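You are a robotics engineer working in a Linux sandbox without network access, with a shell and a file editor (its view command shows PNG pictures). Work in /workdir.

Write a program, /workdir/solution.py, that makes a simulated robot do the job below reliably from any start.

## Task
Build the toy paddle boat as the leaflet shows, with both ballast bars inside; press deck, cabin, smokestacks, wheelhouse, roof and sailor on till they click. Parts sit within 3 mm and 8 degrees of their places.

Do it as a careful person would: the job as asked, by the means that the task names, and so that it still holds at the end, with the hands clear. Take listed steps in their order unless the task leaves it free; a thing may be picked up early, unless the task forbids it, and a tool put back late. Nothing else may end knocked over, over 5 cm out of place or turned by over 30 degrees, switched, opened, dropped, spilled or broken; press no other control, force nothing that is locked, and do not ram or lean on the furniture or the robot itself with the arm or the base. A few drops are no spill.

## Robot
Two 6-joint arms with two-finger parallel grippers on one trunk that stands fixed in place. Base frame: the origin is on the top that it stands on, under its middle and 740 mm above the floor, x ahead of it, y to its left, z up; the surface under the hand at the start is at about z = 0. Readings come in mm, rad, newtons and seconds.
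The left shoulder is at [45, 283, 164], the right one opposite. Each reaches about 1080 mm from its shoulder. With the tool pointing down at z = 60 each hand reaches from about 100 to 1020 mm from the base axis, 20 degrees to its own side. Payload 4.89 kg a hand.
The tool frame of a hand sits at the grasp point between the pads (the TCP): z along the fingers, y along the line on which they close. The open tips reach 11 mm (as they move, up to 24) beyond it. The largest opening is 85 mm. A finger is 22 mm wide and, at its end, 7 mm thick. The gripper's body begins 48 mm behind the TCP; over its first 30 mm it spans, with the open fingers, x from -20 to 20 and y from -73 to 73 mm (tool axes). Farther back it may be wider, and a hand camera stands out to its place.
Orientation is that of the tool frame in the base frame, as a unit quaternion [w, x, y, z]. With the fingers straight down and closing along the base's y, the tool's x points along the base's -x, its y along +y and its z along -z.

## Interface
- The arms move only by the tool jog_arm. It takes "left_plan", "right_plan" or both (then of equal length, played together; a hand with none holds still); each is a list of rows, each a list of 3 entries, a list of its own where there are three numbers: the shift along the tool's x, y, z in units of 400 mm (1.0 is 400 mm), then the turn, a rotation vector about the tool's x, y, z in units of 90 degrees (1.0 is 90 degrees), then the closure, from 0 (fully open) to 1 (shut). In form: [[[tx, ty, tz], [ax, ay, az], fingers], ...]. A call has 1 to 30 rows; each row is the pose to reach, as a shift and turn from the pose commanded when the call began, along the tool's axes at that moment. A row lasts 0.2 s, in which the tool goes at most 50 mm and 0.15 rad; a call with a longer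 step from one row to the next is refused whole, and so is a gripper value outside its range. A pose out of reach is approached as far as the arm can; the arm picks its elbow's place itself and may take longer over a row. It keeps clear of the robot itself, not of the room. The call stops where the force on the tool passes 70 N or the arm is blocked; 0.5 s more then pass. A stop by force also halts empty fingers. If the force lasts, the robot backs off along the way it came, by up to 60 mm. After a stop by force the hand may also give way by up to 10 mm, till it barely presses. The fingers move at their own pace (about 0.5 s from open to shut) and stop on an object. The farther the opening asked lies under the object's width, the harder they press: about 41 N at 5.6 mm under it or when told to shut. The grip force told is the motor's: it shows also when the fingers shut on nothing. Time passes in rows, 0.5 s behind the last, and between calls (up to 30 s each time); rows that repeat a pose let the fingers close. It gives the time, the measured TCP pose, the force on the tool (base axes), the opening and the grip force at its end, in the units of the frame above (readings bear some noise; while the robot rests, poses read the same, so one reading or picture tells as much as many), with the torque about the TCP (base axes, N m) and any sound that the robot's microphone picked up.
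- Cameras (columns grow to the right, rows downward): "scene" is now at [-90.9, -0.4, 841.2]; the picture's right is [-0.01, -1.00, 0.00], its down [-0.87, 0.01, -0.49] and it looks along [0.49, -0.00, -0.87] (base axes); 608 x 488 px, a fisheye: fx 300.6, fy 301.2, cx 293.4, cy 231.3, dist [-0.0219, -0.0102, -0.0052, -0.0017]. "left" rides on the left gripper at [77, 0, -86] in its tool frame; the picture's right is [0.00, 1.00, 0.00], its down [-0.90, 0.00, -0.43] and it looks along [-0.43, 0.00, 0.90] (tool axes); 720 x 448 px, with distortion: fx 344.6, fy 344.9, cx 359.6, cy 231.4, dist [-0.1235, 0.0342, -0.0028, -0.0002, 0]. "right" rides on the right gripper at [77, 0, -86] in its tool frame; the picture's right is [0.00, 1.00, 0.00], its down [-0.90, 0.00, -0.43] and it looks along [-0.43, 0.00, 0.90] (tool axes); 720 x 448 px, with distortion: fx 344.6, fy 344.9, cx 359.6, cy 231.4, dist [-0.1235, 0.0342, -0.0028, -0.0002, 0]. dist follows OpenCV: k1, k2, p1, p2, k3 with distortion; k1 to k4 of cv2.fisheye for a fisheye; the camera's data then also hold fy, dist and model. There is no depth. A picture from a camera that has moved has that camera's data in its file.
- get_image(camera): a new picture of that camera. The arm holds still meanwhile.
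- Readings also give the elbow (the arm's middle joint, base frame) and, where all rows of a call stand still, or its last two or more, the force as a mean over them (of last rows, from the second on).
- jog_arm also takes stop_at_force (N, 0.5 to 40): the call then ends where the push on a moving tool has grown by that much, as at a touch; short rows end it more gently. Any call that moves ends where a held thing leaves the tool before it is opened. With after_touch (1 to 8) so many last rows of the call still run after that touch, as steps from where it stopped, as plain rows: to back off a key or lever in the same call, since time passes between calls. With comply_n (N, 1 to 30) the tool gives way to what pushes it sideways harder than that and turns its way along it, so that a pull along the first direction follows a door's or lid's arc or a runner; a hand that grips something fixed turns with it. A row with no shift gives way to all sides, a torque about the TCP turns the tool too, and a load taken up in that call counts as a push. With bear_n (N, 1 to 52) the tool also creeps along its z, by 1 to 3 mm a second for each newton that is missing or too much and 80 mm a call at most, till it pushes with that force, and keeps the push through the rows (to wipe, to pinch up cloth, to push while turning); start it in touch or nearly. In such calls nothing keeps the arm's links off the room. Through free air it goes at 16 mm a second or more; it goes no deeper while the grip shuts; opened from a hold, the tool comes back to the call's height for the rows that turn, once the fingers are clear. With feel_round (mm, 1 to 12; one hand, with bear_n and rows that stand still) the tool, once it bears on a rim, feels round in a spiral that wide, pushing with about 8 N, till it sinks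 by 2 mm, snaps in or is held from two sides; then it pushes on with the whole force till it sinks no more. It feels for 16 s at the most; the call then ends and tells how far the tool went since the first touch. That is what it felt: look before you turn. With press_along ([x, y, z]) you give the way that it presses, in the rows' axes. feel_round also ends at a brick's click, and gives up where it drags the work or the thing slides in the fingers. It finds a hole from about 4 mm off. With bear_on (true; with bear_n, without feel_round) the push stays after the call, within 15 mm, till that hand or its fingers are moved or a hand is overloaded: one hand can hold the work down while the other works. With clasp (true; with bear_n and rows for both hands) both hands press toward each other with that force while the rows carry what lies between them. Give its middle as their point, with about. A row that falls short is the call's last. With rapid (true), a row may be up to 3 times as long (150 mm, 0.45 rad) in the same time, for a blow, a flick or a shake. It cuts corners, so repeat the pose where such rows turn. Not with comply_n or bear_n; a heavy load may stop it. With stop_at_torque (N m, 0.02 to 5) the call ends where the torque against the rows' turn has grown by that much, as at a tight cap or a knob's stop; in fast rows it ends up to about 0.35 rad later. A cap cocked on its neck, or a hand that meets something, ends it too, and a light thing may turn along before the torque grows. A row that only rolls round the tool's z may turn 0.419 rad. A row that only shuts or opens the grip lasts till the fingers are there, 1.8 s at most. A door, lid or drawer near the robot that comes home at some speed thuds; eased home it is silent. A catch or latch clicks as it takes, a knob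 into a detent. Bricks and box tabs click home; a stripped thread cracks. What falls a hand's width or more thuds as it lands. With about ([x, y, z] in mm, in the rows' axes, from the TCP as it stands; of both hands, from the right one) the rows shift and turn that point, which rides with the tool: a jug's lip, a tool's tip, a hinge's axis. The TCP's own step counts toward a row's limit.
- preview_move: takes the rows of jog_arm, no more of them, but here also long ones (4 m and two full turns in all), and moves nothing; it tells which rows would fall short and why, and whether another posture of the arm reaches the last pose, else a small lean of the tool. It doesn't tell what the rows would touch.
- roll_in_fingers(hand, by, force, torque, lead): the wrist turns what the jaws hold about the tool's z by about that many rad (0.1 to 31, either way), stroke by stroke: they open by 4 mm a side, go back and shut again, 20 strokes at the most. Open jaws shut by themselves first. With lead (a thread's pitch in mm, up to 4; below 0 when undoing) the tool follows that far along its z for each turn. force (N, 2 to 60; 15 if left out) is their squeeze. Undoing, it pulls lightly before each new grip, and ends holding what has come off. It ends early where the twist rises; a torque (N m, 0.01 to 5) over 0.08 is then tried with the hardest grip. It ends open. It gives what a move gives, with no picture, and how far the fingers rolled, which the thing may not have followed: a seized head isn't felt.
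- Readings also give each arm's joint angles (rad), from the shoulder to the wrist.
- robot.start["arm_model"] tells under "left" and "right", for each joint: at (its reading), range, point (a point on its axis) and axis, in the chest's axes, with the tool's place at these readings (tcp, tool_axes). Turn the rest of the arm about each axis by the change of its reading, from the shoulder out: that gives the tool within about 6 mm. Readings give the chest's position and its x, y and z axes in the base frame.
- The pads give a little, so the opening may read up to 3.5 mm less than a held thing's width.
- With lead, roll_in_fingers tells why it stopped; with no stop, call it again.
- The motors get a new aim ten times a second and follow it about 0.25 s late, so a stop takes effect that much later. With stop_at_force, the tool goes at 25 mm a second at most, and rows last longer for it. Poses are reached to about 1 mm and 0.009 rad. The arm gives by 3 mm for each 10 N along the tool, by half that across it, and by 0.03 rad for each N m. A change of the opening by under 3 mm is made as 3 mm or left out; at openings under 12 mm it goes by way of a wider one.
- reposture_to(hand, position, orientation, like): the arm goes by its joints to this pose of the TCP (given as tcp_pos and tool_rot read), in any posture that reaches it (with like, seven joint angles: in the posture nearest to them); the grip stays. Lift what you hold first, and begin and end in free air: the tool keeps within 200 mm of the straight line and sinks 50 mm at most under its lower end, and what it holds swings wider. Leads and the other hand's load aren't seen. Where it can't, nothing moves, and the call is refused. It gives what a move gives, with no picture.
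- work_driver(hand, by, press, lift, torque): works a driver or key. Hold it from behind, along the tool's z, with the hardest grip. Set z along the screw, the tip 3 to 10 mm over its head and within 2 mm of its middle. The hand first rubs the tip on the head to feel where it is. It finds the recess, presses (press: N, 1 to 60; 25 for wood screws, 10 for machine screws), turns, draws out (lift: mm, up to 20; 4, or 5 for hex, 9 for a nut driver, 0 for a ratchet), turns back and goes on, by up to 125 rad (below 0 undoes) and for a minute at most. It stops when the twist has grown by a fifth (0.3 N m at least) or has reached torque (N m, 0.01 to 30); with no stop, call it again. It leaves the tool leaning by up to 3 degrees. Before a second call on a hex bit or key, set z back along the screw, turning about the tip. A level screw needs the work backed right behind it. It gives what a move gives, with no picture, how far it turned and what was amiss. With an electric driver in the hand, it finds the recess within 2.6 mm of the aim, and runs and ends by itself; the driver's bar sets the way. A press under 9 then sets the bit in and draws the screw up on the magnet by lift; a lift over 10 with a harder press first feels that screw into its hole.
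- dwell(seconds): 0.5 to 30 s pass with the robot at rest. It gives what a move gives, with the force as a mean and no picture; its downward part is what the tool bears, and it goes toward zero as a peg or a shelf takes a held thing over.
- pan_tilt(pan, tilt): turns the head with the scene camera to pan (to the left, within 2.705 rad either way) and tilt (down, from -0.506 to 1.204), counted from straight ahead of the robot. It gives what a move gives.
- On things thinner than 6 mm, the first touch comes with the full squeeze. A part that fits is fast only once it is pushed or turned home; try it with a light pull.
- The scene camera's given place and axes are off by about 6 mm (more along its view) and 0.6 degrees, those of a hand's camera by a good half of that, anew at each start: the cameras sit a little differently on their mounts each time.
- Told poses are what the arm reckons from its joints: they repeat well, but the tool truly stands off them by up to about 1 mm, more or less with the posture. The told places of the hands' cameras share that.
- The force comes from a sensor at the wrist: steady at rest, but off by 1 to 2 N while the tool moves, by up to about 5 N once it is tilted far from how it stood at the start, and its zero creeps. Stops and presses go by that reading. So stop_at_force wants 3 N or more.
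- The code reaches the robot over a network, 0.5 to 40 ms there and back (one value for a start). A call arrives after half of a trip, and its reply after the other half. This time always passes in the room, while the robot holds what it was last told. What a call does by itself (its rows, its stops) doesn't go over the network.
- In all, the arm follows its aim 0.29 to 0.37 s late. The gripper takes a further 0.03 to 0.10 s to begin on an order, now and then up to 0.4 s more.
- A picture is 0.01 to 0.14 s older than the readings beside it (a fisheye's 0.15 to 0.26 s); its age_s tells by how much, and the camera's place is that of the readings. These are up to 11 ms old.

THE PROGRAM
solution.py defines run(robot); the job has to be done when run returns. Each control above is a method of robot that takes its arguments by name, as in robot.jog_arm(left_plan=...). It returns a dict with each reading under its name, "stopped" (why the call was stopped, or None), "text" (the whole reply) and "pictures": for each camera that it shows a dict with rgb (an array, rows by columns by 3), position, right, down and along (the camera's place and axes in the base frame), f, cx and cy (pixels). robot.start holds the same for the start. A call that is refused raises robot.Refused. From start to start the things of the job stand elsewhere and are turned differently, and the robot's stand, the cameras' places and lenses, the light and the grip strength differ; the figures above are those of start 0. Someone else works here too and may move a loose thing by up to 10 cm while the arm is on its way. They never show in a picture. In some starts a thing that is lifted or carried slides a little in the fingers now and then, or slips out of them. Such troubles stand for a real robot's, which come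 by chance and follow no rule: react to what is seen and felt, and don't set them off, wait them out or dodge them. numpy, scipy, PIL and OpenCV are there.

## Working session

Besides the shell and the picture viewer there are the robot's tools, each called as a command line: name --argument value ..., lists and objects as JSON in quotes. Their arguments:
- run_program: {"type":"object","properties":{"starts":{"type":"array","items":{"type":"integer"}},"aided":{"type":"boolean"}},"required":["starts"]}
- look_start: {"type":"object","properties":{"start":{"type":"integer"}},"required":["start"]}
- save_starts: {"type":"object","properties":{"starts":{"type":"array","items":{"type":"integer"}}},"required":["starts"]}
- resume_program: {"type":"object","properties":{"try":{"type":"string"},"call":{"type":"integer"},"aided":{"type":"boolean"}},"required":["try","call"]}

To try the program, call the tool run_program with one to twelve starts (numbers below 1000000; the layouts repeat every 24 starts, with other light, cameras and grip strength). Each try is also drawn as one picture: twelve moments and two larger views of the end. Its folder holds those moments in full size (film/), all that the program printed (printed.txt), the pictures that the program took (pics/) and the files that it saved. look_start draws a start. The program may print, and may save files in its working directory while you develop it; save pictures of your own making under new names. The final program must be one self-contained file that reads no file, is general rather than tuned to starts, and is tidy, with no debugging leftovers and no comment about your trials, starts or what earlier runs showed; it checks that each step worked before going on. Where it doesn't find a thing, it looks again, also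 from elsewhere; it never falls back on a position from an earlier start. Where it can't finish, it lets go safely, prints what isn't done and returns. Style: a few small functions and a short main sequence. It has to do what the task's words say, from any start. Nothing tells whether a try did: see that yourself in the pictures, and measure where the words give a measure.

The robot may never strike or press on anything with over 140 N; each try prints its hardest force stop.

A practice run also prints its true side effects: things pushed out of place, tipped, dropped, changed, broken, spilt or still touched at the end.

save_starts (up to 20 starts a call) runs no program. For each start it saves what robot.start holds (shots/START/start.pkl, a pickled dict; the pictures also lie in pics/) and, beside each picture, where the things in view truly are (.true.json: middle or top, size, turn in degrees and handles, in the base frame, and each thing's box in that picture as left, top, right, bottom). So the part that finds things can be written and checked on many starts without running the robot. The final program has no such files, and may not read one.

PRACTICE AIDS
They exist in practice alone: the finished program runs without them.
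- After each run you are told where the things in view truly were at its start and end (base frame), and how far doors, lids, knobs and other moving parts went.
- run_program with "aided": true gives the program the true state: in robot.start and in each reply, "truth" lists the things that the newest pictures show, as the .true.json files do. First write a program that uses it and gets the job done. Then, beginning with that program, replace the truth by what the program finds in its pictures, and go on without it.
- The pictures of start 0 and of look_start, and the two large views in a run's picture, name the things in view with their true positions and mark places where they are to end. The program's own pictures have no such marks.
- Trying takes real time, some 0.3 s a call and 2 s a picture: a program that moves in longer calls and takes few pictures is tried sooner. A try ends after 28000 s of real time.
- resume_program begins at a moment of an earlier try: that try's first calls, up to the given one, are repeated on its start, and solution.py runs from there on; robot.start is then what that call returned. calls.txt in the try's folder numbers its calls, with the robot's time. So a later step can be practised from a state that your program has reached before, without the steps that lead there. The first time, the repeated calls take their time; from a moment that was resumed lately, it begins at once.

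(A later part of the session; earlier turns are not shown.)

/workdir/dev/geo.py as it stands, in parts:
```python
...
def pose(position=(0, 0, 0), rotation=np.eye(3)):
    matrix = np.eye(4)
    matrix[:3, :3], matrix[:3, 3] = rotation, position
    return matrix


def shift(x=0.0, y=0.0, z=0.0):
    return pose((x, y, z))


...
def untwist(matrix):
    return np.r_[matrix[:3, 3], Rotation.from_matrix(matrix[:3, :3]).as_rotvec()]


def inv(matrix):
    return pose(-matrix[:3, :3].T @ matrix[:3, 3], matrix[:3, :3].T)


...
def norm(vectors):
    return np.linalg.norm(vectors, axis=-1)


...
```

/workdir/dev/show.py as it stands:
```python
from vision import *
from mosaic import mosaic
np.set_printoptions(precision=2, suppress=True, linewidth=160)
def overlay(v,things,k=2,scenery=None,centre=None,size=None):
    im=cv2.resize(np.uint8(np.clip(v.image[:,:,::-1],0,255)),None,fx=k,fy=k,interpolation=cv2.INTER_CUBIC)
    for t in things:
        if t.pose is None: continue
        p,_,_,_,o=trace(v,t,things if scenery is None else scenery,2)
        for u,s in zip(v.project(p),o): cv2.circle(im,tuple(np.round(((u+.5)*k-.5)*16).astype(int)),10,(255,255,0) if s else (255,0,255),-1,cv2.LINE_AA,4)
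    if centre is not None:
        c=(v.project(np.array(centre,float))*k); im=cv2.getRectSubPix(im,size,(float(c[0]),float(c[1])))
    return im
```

```bash
cd /workdir/dev; cat job.py spy.py devsolution.py lg look.py
```

```text
from plan import *

# ---------------------------------------------------------------- the steps

FOUND = 0.33
NUDGES = [np.eye(4)] + [pose(1.4 * turn(Z, way)[:3, 0]) for way in (0, 180, 60, 240, 120, 300)]


def examine(cell, part):
    """Measure a part's pose in two close pictures; tells how well it fits them."""
    size, top = part.shape.radius, apply(part.pose, part.shape.corners)[:, 2].max()
    views = cell.look_twice(np.r_[part.centre()[:2], top - 2], min(size, 60), 160 + size, 28)
    if norm(part.centre() - cell.hull.centre()) < 120:
        cell.track_boat(views)
    area = cell.ground(part.centre() + grid(40 + 2 * size, 40 + 2 * size, 2))
    rating = find(part, views, [area], cell.scenery(), part.rests[:1], hops=14)
    if rating > FOUND and seat_of(cell, part) is None:
        settle(part, views, cell.board, cell.scenery())
    log("examine", part.name, round(rating, 2), cell.robot.check(part))
    return rating


def locate(cell, part):
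    """Find a part where it was, near there, or anywhere."""
    if part.pose is not None:
        last = cell.ground(part.centre())
        if examine(cell, part) > FOUND:
            return
        part.pose = None
        views = cell.look_twice(last, 110, 340, 20)
        area = cell.ground(last + grid(220, 220, 2.5))
        rating = find(part, views, [area], cell.scenery(), part.rests, hops=10)
        log("search", part.name, round(rating, 2), cell.robot.check(part))
        if rating > 0.2 and examine(cell, part) > FOUND:
            return
    part.pose = None
    cell.survey()
    if part.pose is None or examine(cell, part) < FOUND:
        part.pose = None
        raise Setback(f"the {part.name} is not to be found")


def seat_of(cell, part):
    """The number of the seat that a part is in, if any."""
    for k, seat in enumerate(part.seats):
        errors = inv(cell.hull.pose @ seat) @ part.pose @ part.likenesses
        if norm(apply(errors[0], part.shape.centre) - part.shape.centre) < 2.4 and \
                ((errors[:, 2, 2] > np.cos(np.radians(6))) & (errors[:, 0, 0] > np.cos(np.radians(10)))).any():
            return k


def pick(cell, part, arm, width, tool):
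    cell.use(arm)
    grip, arm.opening = inv(tool) @ part.pose, min(FULL_OPENING, width + PICK_SPREAD)
    arm.travel(pose(50 * way_in(tool)) @ tool)
    view = arm.picture()
    _, paint, shown = evidence(part, [view], cell.scenery())
    log("hover", part.name, np.array(evidence(part, [view], cell.scenery())), cell.robot.check(part))
    if shown > 0.3 and paint < 0.4:
        raise Setback(f"the {part.name} has been moved")
    arm.feel(tool, stride=3)
    short = (inv(arm.pose()) @ tool)[:3, 3]
    if norm(short) > 2.5:
        raise Setback(f"the fingers met something on their way to the {part.name}")
    arm.set_fingers(0)
    log("closed", short, arm.read("grip_width"))
    if not -4 < arm.read("grip_width") - width < 2.5:
        arm.set_fingers(width + PICK_SPREAD)
        raise Setback(f"the fingers did not get the {part.name}")
    arm.load, arm.grip, arm.width = part, pose(short * (1, 0, 1)) @ grip, width
    if arm.feel(shift(z=part.entry + 3) @ arm.pose(), stride=3, force=12):
        raise Setback(f"the {part.name} did not come up")


def check_grip(cell, arm, view):
    """Measure whether the load has slid down between the fingers."""
    part, tool = arm.load, arm.pose()
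    held = part.pose = tool @ arm.grip
    down = way_in(tool)
    pinch = pose(apply(tool, (0, 0, tip_depth(arm.width) - 5)), np.c_[np.cross(tool[:3, 1], down), tool[:3, 1], down])
    before = evidence(part, [view], cell.scenery())
    fit([part], [view], cell.scenery(), (2, 0.2, 2, 0.005, 0.1, 0.005), (8, 6, 4, 3, 2, 2), pinch)
    free = untwist(inv(pinch) @ part.pose @ inv(held) @ pinch), evidence(part, [view], cell.scenery())[0]
    part.pose = held
    fit([part], [view], cell.scenery(), (0.06, 0.2, 1, 0.003, 0.01, 0.003), (8, 6, 4, 3, 2, 2), pinch)
    slide = untwist(inv(pinch) @ part.pose @ inv(held) @ pinch)
    log("grip", part.name, (slide * [1, 1, 1, 57, 57, 57])[[0, 1, 2, 4]], "free", (free[0] * [1, 1, 1, 57, 57, 57])[[0, 2, 4]], "edges", np.array([before[0], evidence(part, [view], cell.scenery())[0], free[1]]), "paint/shown", np.array(before[1:]))
    if norm(slide[:3]) < 1.5:
        part.pose = held
    log("    ", cell.robot.check(part))
    arm.grip = inv(tool) @ part.pose


def place(cell, arm, base, targets):
    """Put the load down at the best of the targets, which are on the hull or the board, and let go."""
    part, targets = arm.load, inv(base.pose) @ targets
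    for low in (False, True):
        hold = Grasp(inv(arm.grip), arm.width)
        cost, tool = Stances(Space(cell, arm, without=[part]), [hold], base.pose @ targets, RELEASE_SPREAD).best(0)
        if np.isinf(cost):
            raise Setback(f"the {part.name} can't be put down as it is held")
        target = inv(base.pose) @ tool @ arm.grip
        arm.travel(shift(z=arm.headroom(tool)) @ tool)
        if low and arm.feel(shift(z=part.entry + 5) @ tool, stride=3):
            raise Setback(f"the {part.name} met something on its way down")
        view = arm.picture()
        check_grip(cell, arm, view)
        cell.track_boat([view])
    tool, clicks = base.pose @ target @ inv(arm.grip), cell.clicks
    for nudge in NUDGES:
        arm.move(nudge @ shift(z=part.entry + 4) @ tool, stride=3)
        touched = arm.feel(nudge @ shift(z=0.5) @ tool, stride=1)
        proud = arm.pose()[2, 3] - tool[2, 3]
        log("down", round(proud, 1), touched)
        if proud < (3 if part.button else 2):
            part.clicked, part.pose = cell.clicks > clicks, base.pose @ target
            return arm.release(RELEASE_SPREAD)
        arm.move(shift(z=part.entry + 4 - proud) @ arm.pose(), stride=3)
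    raise Setback(f"the {part.name} does not go into its place")


def press(cell, part):
    """Press on a part with the shut fingers till it clicks."""
    button, options = apply(cell.hull.pose @ part.seats[seat_of(cell, part)], part.button), []
    targets = np.array([pose(button) @ turn(Z, heading(cell.hull.pose) + yaw) for yaw in range(0, 360, 30)])
    for arm in cell.arms:
        cost, tool = Stances(Space(cell, arm, above=button[2] + 3), [Grasp(DOWN @ shift(z=-tip_depth(0)), 0)], targets, 0).best(0)
        options.append((cost + cell.switching_cost(arm), arm, tool))
    cost, arm, tool = min(options, key=first)
    if np.isinf(cost):
        raise Setback(f"no hand can press the {part.name}")
    cell.use(arm)
    arm.opening, clicks = 0, cell.clicks
    arm.travel(shift(z=arm.headroom(tool)) @ tool)
    if arm.feel(shift(z=7) @ tool, stride=3):
        raise Setback(f"the {part.name} stands too high to be pressed")
    arm.feel(shift(z=-2) @ tool, stride=1)
    log("touch", round(arm.pose()[2, 3] - tool[2, 3], 1))
    if arm.pose()[2, 3] - tool[2, 3] > 4:
        raise Setback(f"the {part.name} stands too high to be pressed")
    for force in (12, 18, 25, 32, 39, 46, 52):
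        if cell.clicks == clicks:
            arm.play([arm.pose()] * 4, bear_n=force)
    part.clicked = cell.clicks > clicks
    log("pressed", part.name, part.clicked, force)
    arm.rise()


def recover(cell):
    """Get the hand clear and empty after a setback."""
    arm = cell.active
    if arm.load and arm.read("grip_width") < arm.width - 4.5:
        arm.load = None
    arm.rise()
    if arm.load:
        places = np.vstack([place @ arm.load.likenesses for place in resting_places(cell, arm.load)])
        place(cell, arm, cell.board, places)


def install(cell, part):
    """Bring a part into its place, whatever state it is in; tells whether that worked."""
    cell.restlessness, failed = 0, False
    for _ in range(8):
        try:
            if failed:
                recover(cell)
            failed = False
            if not part.clicked:
                locate(cell, part)
            seat = seat_of(cell, part)
            if seat is None:
                grasp, base, targets = plan_transfer(cell, part)
                pick(cell, part, *grasp)
                place(cell, cell.active, base, targets)
            elif part.button and not part.clicked:
                press(cell, part)
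            else:
                part.seat, part.pose = seat, cell.hull.pose @ part.seats[seat]
                return True
        except Setback as setback:
            print(f"Setback with the {part.name}: {setback}.")
            log("SETBACK", setback)
            cell.restlessness, failed = cell.restlessness + 2, True
    return False


def run(robot):
    cell = Cell(robot)
    for arm in cell.arms:
        arm.fold()
    cell.orient()
    cell.survey()
    for part in cell.parts:
        if not install(cell, part):
            print(f"Not done: the {part.name} and all after it.")
            break
    cell.active.travel(cell.active.berth)
"""Development wrapper round the robot: logs calls, keeps truth and pictures."""
import pickle,time,numpy as np
SKIP=('t:','left_','right_','chest','head','left joints','right joints')
class Spy:
    def __init__(s,robot):
        s.r=robot; s.start=robot.start; s.Refused=robot.Refused; s.last=robot.start; s.n=0; s.pics=0; s.truth=robot.start.get('truth',[]); s.extra={}
        s.t0=time.time(); s.cell=None
    def world(s):
        c=s.cell
        return c and dict(poses=[t.pose for t in (c.board,c.leaflet,c.hull,*c.parts)],seats=[p.seat for p in c.parts],mounts={a.name:a.mount for a in c.arms},load=[c.parts.index(a.load) for a in c.arms if a.load])
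    KEY={'ballast bar':'bar','paddle wheel':'paddle wheel','deck':'deck','cabin':'cabin','smokestack':'smokestack','wheelhouse':'boat wheelhouse','roof':'roof','life ring':'ring','sailor':'sailor','mast':'mast','hull':'hull'}
    def check(s,part):
        if part.pose is None: return 'nopose'
        c=part.centre(); T=[t for t in s.truth if s.KEY[part.name] in t['name']]
        if not T: return f'at {np.round(c,1)}'
        t=min(T,key=lambda t:np.linalg.norm(c-t['centre']))
        n=getattr(part,'order',1); dy=(np.degrees(np.arctan2(part.pose[1,0],part.pose[0,0]))-t['yaw']+180/n)%(360/n)-180/n
        return f'ERR {np.round(c-t["centre"],1)}'+(f' yaw {dy:.1f}' if n<5 and 'bar' not in part.name else '')
    def __getattr__(s,name):
        def call(**kw):
            r=getattr(s.r,name)(**kw); s.n+=1
            if r.get('truth') and name=='get_image': s.truth=r['truth']
            if name=='get_image':
                s.pics+=1
                p=dict(r['pictures'][kw['camera']]); p['truth']=r.get('truth'); p['cam']=kw['camera']; p['call']=s.n
                p['read']={k:v for k,v in s.last.items() if k not in('pictures','truth','arm_model','text')}
                p.update(s.extra); p['world']=s.world() ; pickle.dump(p,open(f'v_{s.pics:03d}.pkl','wb'))
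                line=f'picture {s.pics} {kw["camera"]}'
            else:
                s.last=r; h='left' if 'left_plan' in kw else 'right'
                rows=kw.get(h+'_plan',[])
                line=f'{name} {h[0]}{len(rows)} {({k:v for k,v in kw.items() if "plan" not in k}) or ""} t={r["t"]:.0f} {np.round(r[h+"_tcp_pos"],1)} F={np.round(r[h+"_force"],1)} w={r[h+"_grip_width"]} g={r[h+"_grasp_force"]} '+' | '.join(l for l in r['text'].split('\n') if l and not l.startswith(SKIP))
            with open('log.txt','a') as f: print(f'    #{s.n} [{time.time()-s.t0:.0f}s]',line,file=f)
            return r
        return call
import os,sys
os.environ['OMP_NUM_THREADS']=os.environ['OPENBLAS_NUM_THREADS']='1'
sys.path.insert(0,'/workdir/dev')
import job,numpy as np
from spy import Spy
np.set_printoptions(precision=2, suppress=True, linewidth=200)
def run(robot):
    spy=Spy(robot); init=job.Cell.__init__
    def hook(self,r): init(self,r); spy.cell=self
    job.Cell.__init__=hook
    job.run(spy)
#!/bin/bash
# lg RUN[:START] : condensed log
d=$(ls -d /workdir/runs/$(printf %03d ${1%%:*})_start$( [[ $1 == *:* ]] && echo ${1##*:} || echo '*') | head -1)
awk '/^    #/{ if ($3=="picture") {p=p" P"$4; next}; if ($0 ~ /heard|leant|blocked|reach|left the|70 N|slip/) {s=$0; sub(/; the commanded pose.*/,"",s); gsub(/  +/," ",s); print substr(s,1,200)}; c=$1; next} {gsub(/  +/," "); print c p, $0; p=""}' $d/log.txt
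"""look.py RUN n n n ...: overlays of the believed world on pictures"""
from show import *
from plan import *
import pickle,sys,glob
def load(run,n):
    p=pickle.load(open(f'{run}/v_{n:03d}.pkl','rb')); w=p['world']; cam=p['cam']
    things=[Thing('board',BOARD),Thing('leaflet',LEAFLET),Thing('hull',HULL),*kit()]
    for t,P in zip(things,w['poses']): t.pose=P
    for t,s in zip(things[3:],w['seats']): t.seat=s
    if cam=='scene': v=View(p)
    else:
        r=p['read']; tool=pose(r[cam+'_tcp_pos'],Rotation.from_quat(np.roll(r[cam+'_tool_rot'],-1)).as_matrix())
        hand=[prism("black", rectangle(*(high - low)[:2] / 2, *(high + low)[:2] / 2), low[2], high[2], at=tool) for low, high in gripper_boxes(r[cam+"_grip_width"]) + [[-0.5], [0.5]]]
        v=View(p,w['mounts'][cam],Shape(*hand).triangles); v.tool=tool; v.balance(things[0])
    v.p=p; v.load=[things[3+k] for k in w['load']]
    return v,things
def rundir(r): return r if '/' in r else glob.glob(f'/workdir/runs/{int(r.split(":")[0]):03d}_start{r.split(":")[1] if ":" in r else "*"}')[0]
if __name__=='__main__':
    run=rundir(sys.argv[1]); ims=[]
    for a in sys.argv[2:]:
        n,*f=a.split(':'); v,things=load(run,int(n)); known=[t for t in things if t.pose is not None]
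        if f:
            t=things[int(f[0])+3]; k=3 if t.shape.radius<35 else 2 if t.shape.radius<60 else 1
            im=overlay(v,[t],k,known,t.centre(),(450,400))
        else: im=overlay(v,[t for t in known if t.name not in('leaflet',) and v.inside(v.project(t.centre())) and apply(inv(v.pose),t.centre())[2]>30],1,known)
        cv2.putText(im,n,(5,20),0,0.7,(0,0,255),2); ims.append(im)
    mosaic(ims,4 if f else 2,'/workdir/v/a.png')
```

```bash
cd /workdir; dev/lg 14:10 | grep -v "  *boat" | cut -c1-190 | head -150
```

```text
#10 P1 P2 right view [559.43 -71.34 10.02] [0.71 1. 0.92]
#10  rms [0.18]
#10 right calib [ 0.24 -0.38 0.8 3.56 2.33 0.06] [558.02 -70.63 9. ] 89.29
#14 P3 right view [563.23 -65.28 8.87] [0.73 1. 0.89]
#14  rms [0.33 0.15]
#14 right calib [ 3.52 0.17 2.19 -2.39 0.36 -2.7 ] [560.57 -68.04 9. ] 89.58
#17 P4 right view [560.55 -67.86 9.3 ] [0.74 1. 0.96]
#17  rms [0.33 0.13 0.13]
#17 right calib [ 3.78 0.11 2.21 -2.47 0.29 -5.23] [560.52 -68.01 9. ] 89.74
#21 P5 right view [559.8 -67.87 9.19] [0.77 0.99 0.96]
#21  rms [0.37 0.19 0.18 0.24]
#21 right calib [ 3.63 1.1 2.51 0.89 1.27 -7.32] [560.2 -67.91 9. ] 89.89
#30 P6 P7 P8 survey deck 0.75 ERR [-0.5 -0.1 -1.4] yaw -0.2
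#30 survey cabin 0.67 ERR [ 0.7 -0.1 0.1] yaw -0.1
#30 survey paddle wheel 0.65 ERR [-0.4 1.4 1. ]
#30 survey wheelhouse 0.5 ERR [ 0.3 -0.2 -1.2] yaw 0.2
#30 survey roof 0.82 ERR [ 0.9 -0.3 -0.7] yaw 0.5
#30 survey mast 0.72 ERR [-0.4 0.7 -0.2]
#30 survey sailor 0.73 ERR [ 0.4 -0.2 -1.3]
#30 survey smokestack 0.93 ERR [ 5.1 0.9 -9. ]
#30 survey smokestack 0.9 ERR [ 0.3 -0.2 -0.4]
#30 survey life ring 0.63 ERR [-0.1 -0.1 -0.1]
#30 survey ballast bar 0.99 ERR [ 0. -0.2 -1.2]
#30 survey ballast bar 0.84 ERR [-1.1 0. -0.8]
#36 examine ballast bar 0.89 ERR [-0.1 -1. 0. ]
#36 plan ballast bar 11.3 11.3
#39 P11 hover ballast bar [0.87 0.77 1. ] ERR [-0.1 -1. 0. ]
#42 closed [-0.37 -0.18 0.13] 14.1
#46 P12 grip ballast bar [-0.02 -0.43 0.16 -0.58] free [-1.98 2.91 1.46] edges [0.55 0.73 0.76] paint/shown [0.91 1. ]
#46  ERR [-0.3 -0.6 0.3]
#50 P13 grip ballast bar [ 0. -0.22 0.06 -0.63] free [ 0.76 -1.03 -1.52] edges [0.77 0.87 0.85] paint/shown [0.61 1. ]
#50  ERR [ 0.3 -1.2 0. ]
#53 down 0.3 False
#60 examine ballast bar 0.98 ERR [ 0.1 -1.3 0.3]
#66 P16 P17 examine ballast bar 0.91 ERR [-0.7 -0.9 0. ]
#66 plan ballast bar 8.6 8.6
#69 P18 hover ballast bar [0.8 0.95 1. ] ERR [-0.7 -0.9 0. ]
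#72 closed [ 0.08 -0.18 0.33] 14.1
#76 P19 grip ballast bar [-0.02 0.21 0.46 -1.11] free [-2.55 4.04 1.58] edges [0.54 0.74 0.77] paint/shown [0.81 1. ]
#76  ERR [-0.6 -1. 0.1]
#79 P20 grip ballast bar [ 0.01 -0.42 0.57 -0.56] free [-0.89 1.86 0.4 ] edges [0.49 0.76 0.75] paint/shown [0.49 1. ]
#79  ERR [-0.1 -0.8 0.4]
#82 down 0.1 False
#89 examine ballast bar 0.98 ERR [ 0.5 -0.8 0.6]
#95 P23 P24 examine paddle wheel 0.71 ERR [-0.5 -1.6 -0.2]
#95 plan paddle wheel 4.4 4.4
#98 P25 hover paddle wheel [0.48 0.78 0.95] ERR [-0.5 -1.6 -0.2]
#101 closed [-0.14 0.46 -0.6 ] 40.0
#106 P26 grip paddle wheel [ 0.08 -0.08 -0.05 -1.8 ] free [1.38 0.09 2.6 ] edges [0.43 0.42 0.42] paint/shown [0.75 0.75]
#106  ERR [-0.2 -1.6 0.5]
#109 P27 grip paddle wheel [ 0.1 0.14 0.38 -1.78] free [-1.38 -0.08 -8.82] edges [0.41 0.49 0.48] paint/shown [0.83 0.75]
#109  ERR [-0.1 -1.7 0.3]
#112 down 0.1 False
#119 examine paddle wheel 0.61 ERR [ 0.3 -1.3 0.9]
#126 P30 P31 examine deck 0.77 ERR [-0.5 -1. -0.5] yaw -0.1
#126 plan deck 1.2 1.2
#129 P32 hover deck [0.52 1. 0.44] ERR [-0.5 -1. -0.5] yaw -0.1
#132 closed [ 0.15 0.97 -0.36] 29.9
#136 P33 grip deck [ 0.51 -0.2 0.7 -0.18] free [0.73 0.67 0.01] edges [0.33 0.7 0.72] paint/shown [0.73 0.33]
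#136  ERR [-0.3 -1.3 -0.1] yaw -0.2
#139 P34 grip deck [ 0.13 -0.21 0.44 0.01] free [0.17 0.42 0.04] edges [0.58 0.71 0.71] paint/shown [0.86 0.33]
#139  ERR [ 0.5 -1.1 -0.6] yaw -0.2
#142 down 1.1 False
#149 examine deck 0.75 ERR [-0.2 -1.6 -0.5] yaw 0.3
#153 touch 1.6
 #156 [327s] jog_arm r4 {'bear_n': 25} t=307 [561. -80.1 81.5] F=[-3.7 -0.4 23.5] w=0.0 g=25.8 heard: snap
#156 pressed deck True 52
#162 P37 P38 examine cabin 0.6 ERR [ 0.5 -0.9 -0.1] yaw 0.1
#162 plan cabin 6.6 6.6
#165 P39 hover cabin [0.6 0.95 0.87] ERR [ 0.5 -0.9 -0.1] yaw 0.1
#168 closed [-0.3 0.45 0.01] 46.0
#172 P40 grip cabin [ 0.4 -0.26 0.42 0.3 ] free [ 0.86 -0.11 -0.07] edges [0.38 0.72 0.78] paint/shown [0.56 0.87]
#172  ERR [ 0.2 -0.2 -0.1] yaw -0.2
#176 P41 grip cabin [ 0.43 -0.46 0.55 0.53] free [ 1. -0.12 0.04] edges [0.24 0.64 0.73] paint/shown [0.55 0.87]
#176  ERR [ 0.3 -0.3 -0. ] yaw 0.2
#179 down 1.7 False
#186 examine cabin 0.65 ERR [ 0. -1.3 0.9] yaw 0.3
#190 touch 1.0
 #193 [422s] jog_arm r4 {'bear_n': 25} t=381 [560.8 -97.8 96.5] F=[-4.4 -3.1 23.1] w=0.0 g=25.7 heard: snap
#193 pressed cabin True 52
#200 P44 P45 examine smokestack 0.88 ERR [ 0.5 -0.5 0.2]
#200 plan smokestack 35.2 35.2
#203 P46 hover smokestack [0.68 0.87 0.9 ] ERR [ 0.5 -0.5 0.2]
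#206 closed [ 0.24 -0.18 -0.16] 15.6
#211 P47 grip smokestack [ 0.02 -0.27 1.31 -0.07] free [0.32 1.87 0.16] edges [0.53 0.75 0.76] paint/shown [0.76 0.92]
#211  ERR [-0. -1.4 -0.1]
#214 P48 grip smokestack [ 0.01 -0.22 1.76 0. ] free [0.26 2.23 0.2 ] edges [0.38 0.73 0.75] paint/shown [0.75 0.92]
#214  ERR [ 0. -1.5 1.5]
#217 down 7.6 True
#220 down 7.9 True
#223 down 8.2 True
#226 down 8.3 True
#229 down 7.6 True
#232 down 8.6 True
#235 down 3.0 True
#236 SETBACK the smokestack does not go into its place
#239 P49 grip smokestack [ 0.01 -0.31 1.63 0.12] free [ 0.53 1.39 -0.05] edges [0.2 0.8 0.79] paint/shown [0.79 0.92]
#239  ERR [-2. -0.6 2.2]
#244 P50 grip smokestack [-0.04 0.03 0.38 3.3 ] free [-3.85 -6.32 -0.69] edges [0.22 0.41 0.48] paint/shown [0.75 0.92]
#244  ERR [-1.3 -2.2 2. ]
#247 down 1.9 True
#254 P51 P52 examine smokestack 0.82 ERR [-0.2 -1. -0.1]
#254 plan smokestack 3.4 3.4
#257 P53 hover smokestack [0.9 0.82 0.93] ERR [-0.2 -1. -0.1]
#260 closed [-0.01 -0.07 0.17] 16.1
#264 P54 grip smokestack [-0. -0.54 0.81 -0.6 ] free [ 2.33 -3.26 0.4 ] edges [0.49 0.74 0.68] paint/shown [0.77 0.91]
#264  ERR [-0. -1. -0.4]
#270 P55 grip smokestack [-0.03 -0.11 0.84 -0.67] free [-1.03 2.25 -1.45] edges [0.61 0.78 0.84] paint/shown [0.7 0.91]
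#270  ERR [-0.3 -0.4 -0.1]
#273 down 1.2 False
#280 examine smokestack 0.8 ERR [-0.3 -1.4 0.2]
#284 touch 1.0
 #288 [633s] jog_arm r4 {'bear_n': 32} t=554 [ 573.4 -115.8 136.5] F=[-4.2 -2.7 32.1] w=0.0 g=25.7 heard: snap
#288 pressed smokestack True 52
#296 P58 P59 examine smokestack 0.91 ERR [-0.7 -1.5 -0.1]
#296 plan smokestack 39.8 39.8
#299 P60 hover smokestack [0.4 0.92 0.88] ERR [-0.7 -1.5 -0.1]
#302 closed [ 0.11 0.56 -0.56] 15.6
#308 P61 grip smokestack [ 0.05 -0.02 -0.07 -0.99] free [ 4.23 -0.63 4.12] edges [0.71 0.8 0.78] paint/shown [0.89 0.84]
#308  ERR [-0.5 -0.3 1.3]
#311 P62 grip smokestack [ 0.02 0.07 -0.05 -0.48] free [ 4.32 -0.64 3.89] edges [0.59 0.64 0.73] paint/shown [0.88 0.84]
#311  ERR [ 0.2 -0.5 1.4]
#314 down 7.9 True
#317 down 9.2 True
#320 down 7.1 True
#323 down 8.6 True
#326 down 7.9 True
#329 down 6.6 True
#332 down 8.4 True
#333 SETBACK the smokestack does not go into its place
#336 P63 grip smokestack [-0.01 -0.26 -0.36 2.78] free [ 4.06 -0.56 4.34] edges [0.65 0.61 0.76] paint/shown [0.87 0.84]
#336  ERR [-0.3 -0.1 0.5]
#340 P64 grip smokestack [ 0.06 0.1 -0.2 -1.37] free [ 4.31 -0.81 4. ] edges [0.69 0.79 0.76] paint/shown [0.89 0.84]
#340  ERR [-0. -0.6 0.7]
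#343 down 1.1 False
#350 P65 P66 examine smokestack 0.88 ERR [-0.3 -0.8 -0.1]
#350 plan smokestack 5.5 5.5
#353 P67 hover smokestack [0.83 0.81 0.94] ERR [-0.3 -0.8 -0.1]
#356 closed [ 0.67 0.38 -0.53] 16.1
#361 P68 grip smokestack [-0.06 -0.59 1.21 0.08] free [-1.31 2.57 0.65] edges [0.27 0.66 0.63] paint/shown [0.86 0.91]
#361  ERR [-0.4 -0.7 -0.4]
#365 P69 grip smokestack [ 0.03 -0.67 1.54 -0.66] free [ 1.27 -0.39 -0.01] edges [0.32 0.64 0.66] paint/shown [0.82 0.91]
#365  ERR [-0.2 -0.7 1.5]
#368 down 2.9 True
#376 examine smokestack 0.7 ERR [ 0.5 -0.9 -0.2]
#380 touch 0.6
 #383 [835s] jog_arm r4 {'bear_n': 25} t=719 [ 549.9 -115.2 136.4] F=[-4.6 -0.3 24.2] w=0.0 g=26.1 heard: snap
#383 pressed smokestack True 52
#390 P72 P73 examine wheelhouse 0.74 ERR [ 0.1 -0.7 -0.8] yaw -0.4
#390 plan wheelhouse 5.4 5.4
```

```bash
cd /workdir; dev/lg 14:10 | grep -v "  *boat" | cut -c1-190 | tail -n +151; tail -20 runs/014_start10/printed.txt; ls runs/014_start10 | head -20
```

```text
#393 P74 hover wheelhouse [0.33 0.9 0.89] ERR [ 0.1 -0.7 -0.8] yaw -0.4
#396 closed [ 0.08 -0.02 -0.13] 34.1
#400 P75 grip wheelhouse [ 0.18 -0.13 0.37 1.12] free [ 0.77 -0.09 0.99] edges [0.56 0.85 0.85] paint/shown [0.88 0.86]
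#400  ERR [-0.5 -0.7 -0. ] yaw 0.2
#403 P76 grip wheelhouse [ 0.04 -0.27 0.53 1.31] free [-0.93 1.17 1.71] edges [0.58 0.67 0.63] paint/shown [0.89 0.75]
#403  ERR [-0.5 -0.8 -0.3] yaw 0.2
#406 down 1.4 False
#413 examine wheelhouse 0.71 ERR [-0.2 -1.1 0.1] yaw 0.0
#417 touch 1.1
 #421 [920s] jog_arm r4 {'bear_n': 32} t=790 [561. -74.2 127.6] F=[-8.8 -3.1 32.4] w=0.0 g=25.9 heard: snap
#421 pressed wheelhouse True 52
#430 P79 P80 examine roof 0.84 ERR [ 0.2 -0.9 0.5] yaw 0.1
#430 plan roof 18.0 18.0
#436 P81 left view [563.45 -70.9 3.83] [0.86 0.84 0.03]
#436  rms [0.13]
#436 left calib [ 1.16 1.86 -3.91 -0.66 4.51 1.95] [563.54 -69.32 9.09] 90.29
#440 P82 left view [558.49 -64.25 8.36] [0.6 0.85 0.03]
#440  rms [0.36 0.3 ]
#440 left calib [ 3.36 0.47 -4.66 3.28 5.73 2.22] [561.09 -66.66 9.09] 90.04
#443 P83 left view [560.06 -66.52 6.92] [0.49 0.89 0.04]
#443  rms [0.23 0.78 1. ]
#443 left calib [ 4.66 5.19 -4.61 19.6 2.1 -1.54] [560.05 -66.91 9.09] 90.72
#447 P84 left view [561.54 -66.41 9.41] [0.85 0.82 0.02]
#447  rms [0.42 0.79 1.27 0.46]
#447 left calib [ 3.82 2.17 -5.13 9.51 5.28 -2.79] [560.72 -66.78 9.09] 90.73
#450 P85 hover roof [0.18 0.93 1. ] ERR [ 0.2 -0.9 0.5] yaw 0.1
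#453 closed [0.35 0.06 0.69] 40.0
#457 P86 grip roof [0.08 0.12 1.6 3.47] free [ 1.9 -1.74 -0.66] edges [0.35 0.81 0.84] paint/shown [0.94 0.99]
#457  ERR [ 0.3 -1.3 2. ] yaw 0.1
#461 P87 grip roof [ 0.09 0.1 -0.27 -1. ] free [ 2.03 -2.96 -3.76] edges [0.75 0.75 0.85] paint/shown [0.98 0.99]
#461  ERR [ 0.5 -0.8 2.5] yaw 0.1
#464 down 5.1 True
#467 down 8.2 True
#470 down 8.6 True
#473 down 8.7 True
#476 down 7.8 True
#479 down 9.2 True
#482 down 6.5 True
#483 SETBACK the roof does not go into its place
#484 SETBACK the roof can't be put down as it is held
#485 SETBACK the roof can't be put down as it is held
#486 SETBACK the roof can't be put down as it is held
#487 SETBACK the roof can't be put down as it is held
#488 SETBACK the roof can't be put down as it is held
#489 SETBACK the roof can't be put down as it is held
#490 SETBACK the roof can't be put down as it is held
Setback with the smokestack: the smokestack does not go into its place.
Setback with the smokestack: the smokestack does not go into its place.
Setback with the roof: the roof does not go into its place.
Setback with the roof: the roof can't be put down as it is held.
Setback with the roof: the roof can't be put down as it is held.
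Setback with the roof: the roof can't be put down as it is held.
Setback with the roof: the roof can't be put down as it is held.
Setback with the roof: the roof can't be put down as it is held.
Setback with the roof: the roof can't be put down as it is held.
Setback with the roof: the roof can't be put down as it is held.
Not done: the roof and all after it.
calls.txt
film
film.png
log.txt
pics
printed.txt
solution.py
v_001.pkl
v_002.pkl
v_003.pkl
v_004.pkl
v_005.pkl
v_006.pkl
v_007.pkl
v_008.pkl
v_009.pkl
v_010.pkl
v_011.pkl
v_012.pkl
v_013.pkl
```

```bash
cd /workdir; dev/lg 14:10 | grep  "  *boat" | cut -c1-150 | head -60
```

```text
#36 P9 P10  boat [ 0.07 -0.33 -0.01] [0.55 0.97 0.83] ERR [ 0.5 -0.1 -0.1] yaw -0.1
#46  boat [0.06 0.38 0.04] [0.73 1. 0.63] ERR [ 0.1 -0.1 -0.1] yaw -0.1
#50  boat [ 0.34 -0.06 -0.01] [0.57 1. 0.61] ERR [ 0.2 0.3 -0.1] yaw -0.1
#60 P14 P15  boat [-0.15 0.12 0.05] [0.69 0.98 0.85] ERR [ 0.1 -0.9 -0.1] yaw -0.0
#76  boat [-0.15 0.02 -0.05] [0.76 1. 0.44] ERR [ 0. -1. -0.1] yaw -0.1
#79  boat [ 0.34 -0.13 0.08] [0.64 0.99 0.28] ERR [ 0.2 -0.7 -0.1] yaw -0.0
#89 P21 P22  boat [-0.2 0.17 -0.02] [0.63 0.99 0.82] ERR [ 0. -0.9 -0.1] yaw -0.0
#106  boat [-0.58 -0.17 0.03] [0.49 0.79 0.38] ERR [ 0.2 -1.5 -0.1] yaw 0.0
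#109  boat [ 0.17 0.12 -0.08] [0.54 0.8 0.29] ERR [ 0. -1.3 -0.1] yaw -0.1
#119 P28 P29  boat [-0.23 -0.07 0.05] [0.64 0.98 0.7 ] ERR [ 0.1 -1.5 -0.1] yaw -0.0
#136  boat [0. 0. 0.] [0.81 0.5 0.01] ERR [ 0.1 -1.5 -0.1] yaw -0.0
#139  boat [0. 0. 0.] [0.74 0.4 0.01] ERR [ 0.1 -1.5 -0.1] yaw -0.0
#149 P35 P36  boat [0. 0. 0.] [0.8 0.82 0.05] ERR [ 0.1 -0.5 -0.1] yaw -0.0
#172  boat [0.13 0.16 0.23] [0.75 0.9 0.22] ERR [ 0.1 -0.4 -0.1] yaw 0.2
#176  boat [-0.13 0.1 -0.04] [0.78 0.87 0.19] ERR [-0.1 -0.5 -0.1] yaw 0.2
#186 P42 P43  boat [ 0.1 -0.17 -0.04] [0.78 0.93 0.3 ] ERR [ 0.1 -0.4 -0.1] yaw 0.1
#211  boat [1. 0.53 0.18] [0.75 1. 0.18] ERR [-0.4 -0.4 -0.1] yaw 0.3
#214  boat [0.1 0.02 0.01] [0.74 1. 0.19] ERR [-0.4 -0.3 -0.1] yaw 0.3
#239  boat [0. 0. 0.] [0.21 0.56 0.15] ERR [-0.4 -0.3 -0.1] yaw 0.3
#244  boat [ 0.86 -0.19 -0.19] [0.84 0.91 0.18] ERR [-0.3 0.5 -0.1] yaw 0.1
#264  boat [-1.8 -0.55 -0.01] [0.79 0.8 0.24] ERR [ 0.3 -1.3 -0.1] yaw 0.1
#270  boat [-0.22 0.06 0.01] [0.81 1. 0.21] ERR [ 0.2 -1.5 -0.1] yaw 0.1
#280 P56 P57  boat [-0.03 -0.33 -0.1 ] [0.75 0.92 0.29] ERR [ 0.5 -1.5 -0.1] yaw 0.0
#308  boat [0. 0. 0.] [0.32 0.81 0.09] ERR [-0.5 -1.5 -0.1] yaw 0.0
#311  boat [-0.35 -1.56 -0.38] [0.54 0.83 0.19] ERR [ 0.9 -1.9 -0.1] yaw -0.4
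#336  boat [-0.61 1.2 0.53] [0.8 0.54 0.18] ERR [-0.1 -2.5 -0.1] yaw 0.2
#340  boat [-0.61 0.15 0.06] [0.49 0.63 0.36] ERR [-0.2 -3.1 -0.1] yaw 0.2
#361  boat [ 1.75 0.27 -0.1 ] [0.76 0.81 0.28] ERR [-0.5 -1.3 -0.1] yaw 0.1
#365  boat [ 0.08 -0.36 -0.02] [0.7 0.87 0.25] ERR [-0.2 -1.3 -0.1] yaw 0.1
#376 P70 P71  boat [0.1 0.17 0.04] [0.76 0.88 0.3 ] ERR [-0.3 -1.2 -0.1] yaw 0.1
#400  boat [0.72 0.08 0.02] [0.7 0.98 0.22] ERR [-0.4 -0.4 -0.1] yaw 0.2
#403  boat [0. 0. 0.] [0.79 0.99 0.14] ERR [-0.4 -0.4 -0.1] yaw 0.2
#413 P77 P78  boat [-0.38 -0.13 -0.13] [0.86 0.9 0.26] ERR [-0.3 -0.8 -0.1] yaw 0.0
#457  boat [ 0.37 0.06 -0.07] [0.7 0.82 0.16] ERR [-0.1 0.3 -0.1] yaw 0.7
#461  boat [-0.09 0.03 -0.08] [0.78 0.78 0.16] ERR [-0.2 0.2 -0.1] yaw 0.6
```

```bash
cd /workdir; cat dev/exp.py; grep -n "#3[01][0-9] " runs/014_start10/log.txt | cut -c1-220; sed -n 308,314p runs/014_start10/calls.txt | cut -c1-200
```

```text
import sys,pickle
sys.path.insert(0,'/workdir/dev')
from base import Bot
from arm import *
import numpy as np
BOD=pickle.load(open('/workdir/dev/fit0.pkl','rb'))[0]
B={}
for n,T,_ in BOD: B.setdefault(n,[]).append(T)
HULL=B['hull'][0]
SKIP=('t:','left_','right_','chest','head','left joints','right joints')
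class E(Bot):
    def T(s,h): return pose(*s.pose(h))
    def go(s,h,T,w=None,**kw):
        return s.move(h,T[:3,3],T[:3,:3],None if w is None else float(np.clip(1-w/85.2,0,1)),**kw)
    def rel(s,h,d,**kw):
        return s.go(h,shift(*d)@s.T(h),**kw)
    def log(s,h,tag):
        r=s.last; print(tag,r['t'],r[h+'_tcp_pos'],'F',r[h+'_force'],'w',r[h+'_grip_width'],r[h+'_grasp_force'],[l for l in r['text'].split('\n') if not l.startswith(SKIP)])
    def tr(s,name):
        for t in s.last.get('truth',[]):
            if name in t['name']: print('   truth',t['name'],t['centre'],t['yaw'],t['tilt'],t['foot_top_z'])
    def shot(s,h):
        r=s.r.get_image(camera=h); s.last['truth']=r.get('truth',[]); r['read']=s.last; s.n+=1
        pickle.dump(r,open(f'shot_{s.n:03d}_{h}.pkl','wb'))
    def over(s,h,T,w=None,z=170):
        c=s.T(h); c[2,3]=max(z,c[2,3]); s.go(h,c); U=T.copy(); U[2,3]=z; s.go(h,U,w)
    def pick(s,h,T,w,squeeze=0):
        s.over(h,T,w+14); s.go(h,shift(z=25)@T); s.go(h,T,step=12); s.go(h,T,squeeze,hold=3); s.log(h,'picked')
        s.rel(h,(0,0,40),step=15); s.shot(h)
    def put(s,h,T,force=8,over=4):
        s.over(h,T); s.go(h,shift(z=25)@T); s.shot(h); s.go(h,shift(z=14)@T)
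        s.go(h,shift(z=-over)@T,step=1.5,stop_at_force=force); s.log(h,'touch want %.1f'%T[2,3])
    def bear(s,h,n,**kw):
        s.last=s.r.jog_arm(**{h+'_plan':[[[0,0,0],[0,0,0],s.grip[h]]]*kw.pop('rows',4)},bear_n=n,**kw); s.log(h,'bear %d'%n)
    def let(s,h,w):
        s.last=s.r.jog_arm(**{h+'_plan':[[[0,0,0],[0,0,0],1-w/85.2]]}); s.grip[h]=1-w/85.2; s.log(h,'open'); s.rel(h,(0,0,60)); s.shot(h)
def grasp(x,z,w,yaw=0): return shift(x,0,z)@turn(Z,yaw)@DOWN@shift(z=-tip_depth(w))
436:    #300 [654s] picture 60 right
438:    #301 [657s] jog_arm r17 {'stop_at_force': 4} t=579 [ 705.  -206.1   36.6] F=[ 1.5  1.5 -0.1] w=30.4 g=0.0 
439:    #302 [659s] jog_arm r1  t=580 [ 705.  -206.4   36.6] F=[1.6 1.4 0.6] w=15.6 g=35.7 
441:    #303 [661s] jog_arm r4 {'stop_at_force': 12} t=582 [ 704.9 -206.4   47.9] F=[1.6 1.8 0. ] w=15.6 g=35.9 
442:    #304 [664s] jog_arm r5  t=583 [ 704.5 -205.2  179.6] F=[ 1.4  2.3 -0.8] w=15.6 g=35.6 
443:    #305 [673s] jog_arm r30  t=590 [ 559.9 -117.2  179.8] F=[-0.4 -1.   1.5] w=15.6 g=35.2 
444:    #306 [675s] jog_arm r5  t=592 [ 534.3 -102.5  179. ] F=[-0.2 -1.4  1.8] w=15.6 g=35.5 
445:    #307 [676s] jog_arm r1  t=593 [ 535.6 -102.4  174.3] F=[-0.9 -1.4  1.6] w=15.6 g=36.1 
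446:    #308 [677s] dwell r0 {'seconds': 0.5} t=594 [ 535.5 -102.3  174.2] F=[-0.6 -1.3  1.7] w=15.6 g=36.0 
447:    #309 [679s] picture 61 right
451:    #310 [684s] jog_arm r16 {'stop_at_force': 4} t=598 [ 535.1 -102.8  128.4] F=[-0.8 -0.5  1.4] w=15.6 g=35.8 
452:    #311 [685s] dwell r0 {'seconds': 0.5} t=599 [ 535.1 -102.8  128.4] F=[-1.1 -0.2  1.8] w=15.6 g=35.7 
453:    #312 [686s] picture 62 right
457:    #313 [688s] jog_arm r1  t=600 [ 536.5 -102.3  126.4] F=[-0.8 -1.2  1.5] w=15.6 g=35.7 
458:    #314 [691s] jog_arm r11 {'stop_at_force': 4} t=602 [ 536.2 -102.2  122.8] F=[-1.  -0.8  1.9] w=15.6 g=35.6 stopped in row 6 (right hand): the force on the tool changed by as much as was asked; the commanded pose 
460:    #315 [692s] jog_arm r2  t=603 [ 536.3 -102.4  126.9] F=[-0.4 -0.9  1.5] w=15.6 g=36.0 
461:    #316 [693s] jog_arm r1  t=604 [ 537.3 -102.2  127.2] F=[-0.8 -0.7  1.2] w=15.6 g=35.8 
462:    #317 [696s] jog_arm r12 {'stop_at_force': 4} t=606 [ 537.3 -102.   124.1] F=[-0.8 -0.5  2.3] w=15.6 g=35.4 stopped in row 7 (right hand): the force on the tool changed by as much as was asked; the commanded pose 
464:    #318 [698s] jog_arm r1  t=607 [ 537.3 -102.3  126.6] F=[-0.5 -1.2  1.5] w=15.6 g=36.2 
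465:    #319 [699s] jog_arm r1  t=608 [ 535.4 -102.3  127. ] F=[-0.5 -0.7  1. ] w=15.6 g=35.8 
308 593.7 s dwell
309 593.7 s get_image
310 597.9 s jog_arm
311 598.9 s dwell
312 599.0 s get_image
313 600.2 s jog_arm
314 601.9 s jog_arm
```

```bash
cd /workdir; python dev/look.py 14:10 61:6 62:6 63:6 48:5 47:5 86:8 87:8 69:6
```

```text
(no output)
```

View /workdir/v/a.png

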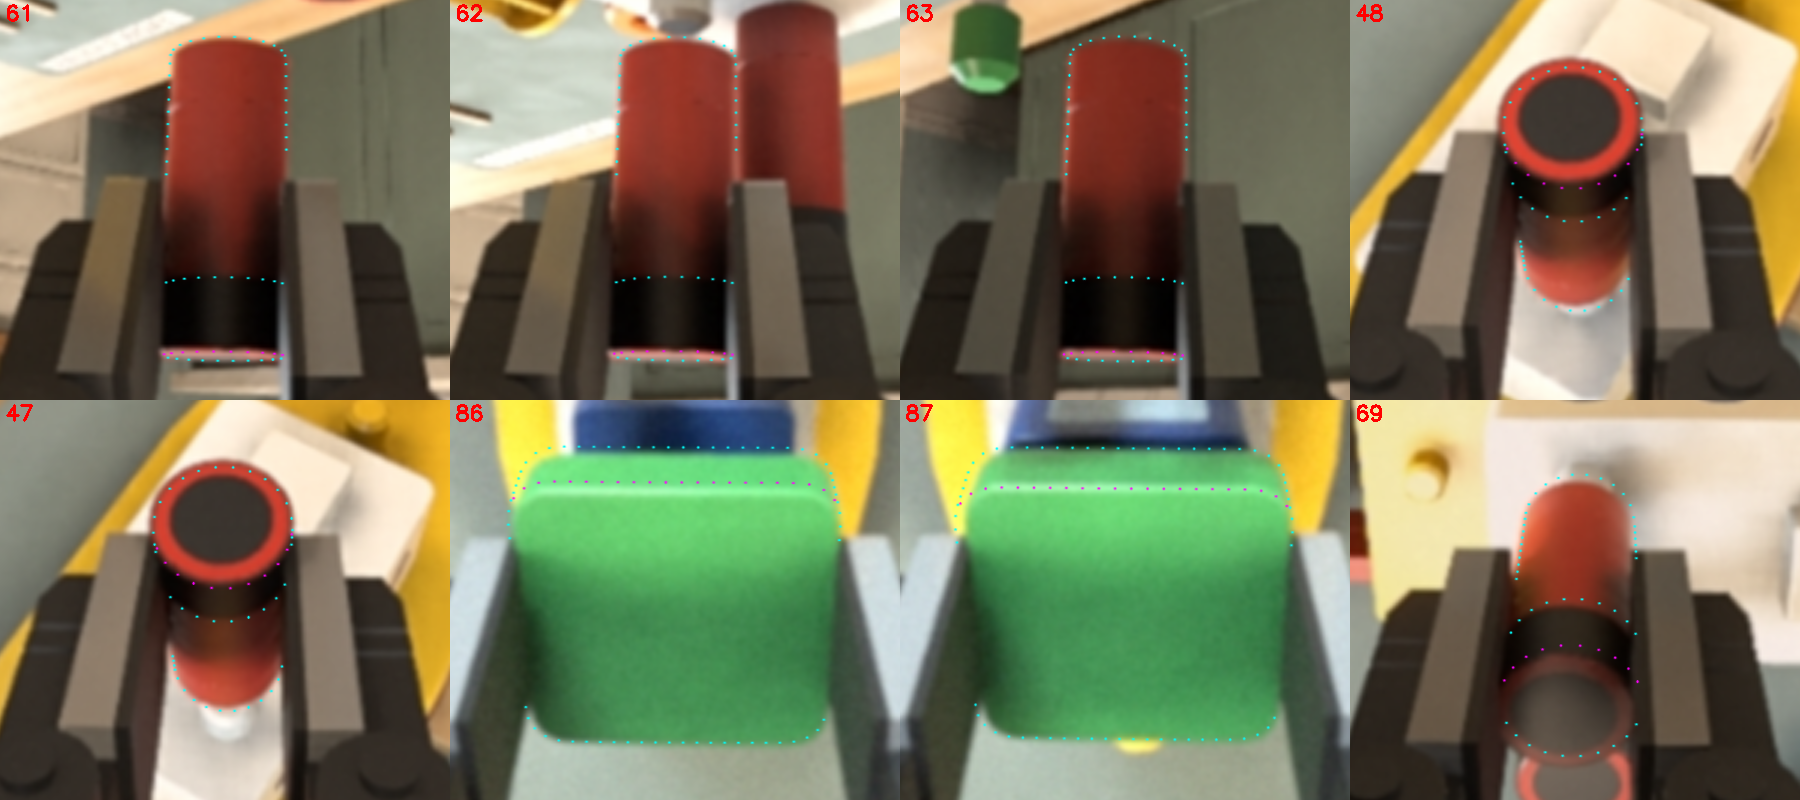

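```bash
cd /workdir; cat > solution.py <<'E'
import sys
sys.path.insert(0,'/workdir/dev')
from geo import *
np.set_printoptions(precision=2, suppress=True, linewidth=200)
SKIP=('t:','left_','right_','chest','head','left joints','right joints')
def run(robot):
    h='right'; st={'r':robot.dwell(seconds=0.5)}
    def T():
        r=st['r']; return pose(r[h+'_tcp_pos'],Rotation.from_quat(np.roll(r[h+'_tool_rot'],-1)).as_matrix())
    def go(goal,stride,**kw):
        s=untwist(inv(T())@goal); n=int(max(norm(s[:3])/stride,norm(s[3:])/0.1))+1
        rows=[[list(s[:3]*k/n/400),list(s[3:]*k/n*2/np.pi),1.0] for k in range(1,n+1)]
        st['r']=robot.jog_arm(**{h+'_plan':rows},**kw)
    def show(tag):
        r=st['r']; print(tag,r['t'],r[h+'_tcp_pos'],r[h+'_force'],[l[:260] for l in r['text'].split('\n') if l and not l.startswith(SKIP)])
    def truth():
        r=robot.get_image(camera='scene')
        for t in r['truth']:
            if any(k in t['name'] for k in('hull','smokestack')): print('    ',t['name'],t['centre'],t['yaw'],t['tilt'])
    home=T(); truth()
    for dx,dy in ((1.1,0.6),(0,0),(2,2),(-2,2),(-2,-2),(2,-2)):
        go(shift(dx,dy)@home,5)
        go(shift(dx,dy,-13)@home,1,stop_at_force=4); show(f'down {dx} {dy}')
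        if T()[2,3]>home[2,3]-10:
            st['r']=robot.jog_arm(**{h+'_plan':[[[0,0,0],[0,0,0],1.0]]*2},bear_n=9,feel_round=4,press_along=list(-T()[2,:3])); show('  feel')
        truth()
        go(shift(z=home[2,3]-T()[2,3])@T(),2,stop_at_force=12); show('  up')
E
```

```text
(no output)
```

resume_program --try "014_start10" --call 312 --aided true

```text
start 10: the program ran to its end; ended at 665 s after 31 calls; force stops 0; side effects: pb stack1 is still touched; picture: runs/015_start10/film.png
truly, at the start (base frame, mm): steel ballast bar middle [641.0, -79.0, 16.0], turned -113.0 degrees; steel ballast bar middle [619.0, -289.0, 16.0], turned 62.0 degrees; paddle wheel middle [660.0, -380.0, 28.0], turned 90.0 degrees; toy life ring middle [649.0, -228.0, 14.0], turned -59.0 degrees; boat mast middle [685.0, -65.0, 42.0], turned 90.0 degrees; boat deck middle [515.0, -329.0, 22.0], turned 90.0 degrees; boat cabin middle [519.0, 192.0, 27.0], turned -118.0 degrees; boat smokestack middle [701.0, -183.0, 17.0], turned -169.0 degrees; boat smokestack middle [738.0, 218.0, 17.0], turned 123.0 degrees; boat wheelhouse middle [699.0, 89.0, 25.0], turned -81.0 degrees; wheelhouse roof middle [737.0, 160.0, 14.0], turned -34.0 degrees; toy sailor middle [751.0, -97.0, 13.0], turned 136.0 degrees; paddle boat hull middle [560.0, -89.0, 25.0], turned 90.0 degrees; paddle boat work board middle [600.0, -110.0, 13.0], turned 90.0 degrees; paddle boat leaflet middle [303.0, -128.0, 133.0], turned 95.0 degrees
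truly, at the end (base frame, mm): steel ballast bar middle [560.0, -61.0, 20.0], turned -90.0 degrees; paddle wheel middle [559.0, -194.0, 33.0], turned 90.0 degrees; boat mast middle [685.0, -65.0, 42.0], turned 90.0 degrees; boat deck middle [560.0, -70.0, 49.0], turned 90.0 degrees; boat cabin middle [560.0, -97.0, 63.0], turned 90.0 degrees; boat smokestack middle [548.0, -119.0, 107.0], turned 146.0 degrees; boat smokestack middle [571.0, -119.0, 93.0], turned -51.0 degrees; boat wheelhouse middle [699.0, 89.0, 25.0], turned -81.0 degrees; wheelhouse roof middle [737.0, 160.0, 14.0], turned -34.0 degrees; toy sailor middle [752.0, -97.0, 13.0], turned 136.0 degrees; paddle boat hull middle [560.0, -93.0, 25.0], turned 90.0 degrees; paddle boat work board middle [600.0, -110.0, 13.0], turned 90.0 degrees; paddle boat leaflet middle [303.0, -128.0, 133.0], turned 95.0 degrees
: the force on the tool changed by as much as was asked; the commanded pose now lies on the row's line, as far along as the tool got"]
  feel 620.5 [534.8, -100.5, 117.0] [-0.7, -0.7, 3.2] ['the right tool went since the first touch: [-1.9, 0.4, -6.2]', 'stopped in row 2 (right hand): it sank and bears again, or is held from two sides; the commanded pose is now the measured one']
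     boat smokestack [549.0, -115.0, 95.0] 145.0 1
     boat smokestack [572.0, -115.0, 93.0] -51.0 0
     paddle boat hull [561.0, -88.0, 25.0] 90.0 0
  up 622.4 [534.7, -100.6, 128.6] [-0.8, -1.0, 1.4] []
down -2 2 625.7 [533.6, -100.9, 122.4] [-0.7, -1.5, 2.2] ["stopped in row 10 (right hand): the force on the tool changed by as much as was asked; the commanded pose now lies on the row's line, as far along as the tool got"]
  feel 643.0 [531.5, -105.7, 115.6] [5.7, 0.3, 10.7] ['the right tool went since the first touch: [-2.7, -4.6, -6.2]']
     boat smokestack [546.0, -120.0, 95.0] 146.0 1
     boat smokestack [569.0, -119.0, 94.0] -51.0 1
     paddle boat hull [559.0, -93.0, 26.0] 90.0 1
  up 645.1 [529.5, -106.1, 125.2] [-1.4, -1.0, 1.1] []
down -2 -2 648.5 [533.2, -105.4, 121.6] [0.0, -1.5, 2.2] ["stopped in row 10 (right hand): the force on the tool changed by as much as was asked; the commanded pose now lies on the row's line, as far along as the tool got"]
  feel 652.1 [533.1, -105.3, 115.8] [-0.4, -1.6, 3.2] ['the right tool went since the first touch: [-0.2, -0.1, -5.3]', 'stopped in row 2 (right hand): it sank and bears again, or is held from two sides; the commanded pose is now the measured one']
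     boat smokestack [548.0, -119.0, 95.0] 147.0 1
     boat smokestack [571.0, -119.0, 93.0] -51.0 0
     paddle boat hull [560.0, -93.0, 25.0] 90.0 0
  up 654.2 [532.8, -105.0, 127.9] [-0.6, -1.1, 1.1] []
down 2 -2 657.5 [537.3, -104.4, 122.7] [-0.6, -1.1, 2.6] ["stopped in row 10 (right hand): the force on the tool changed by as much as was asked; the commanded pose now lies on the row's line, as far along as the tool got"]
  feel 663.1 [533.5, -104.7, 115.3] [-1.4, -1.0, 3.5] ['the right tool went since the first touch: [-3.7, -0.3, -7.1]', 'stopped in row 2 (right hand): it sank and bears again, or is held from two sides; the commanded pose is now the measured one']
     boat smokestack [548.0, -119.0, 95.0] 146.0 3
     boat smokestack [571.0, -119.0, 93.0] -51.0 0
     paddle boat hull [560.0, -93.0, 25.0] 90.0 0
  up 665.2 [533.2, -104.7, 128.0] [-0.9, -1.0, 2.0] []
```

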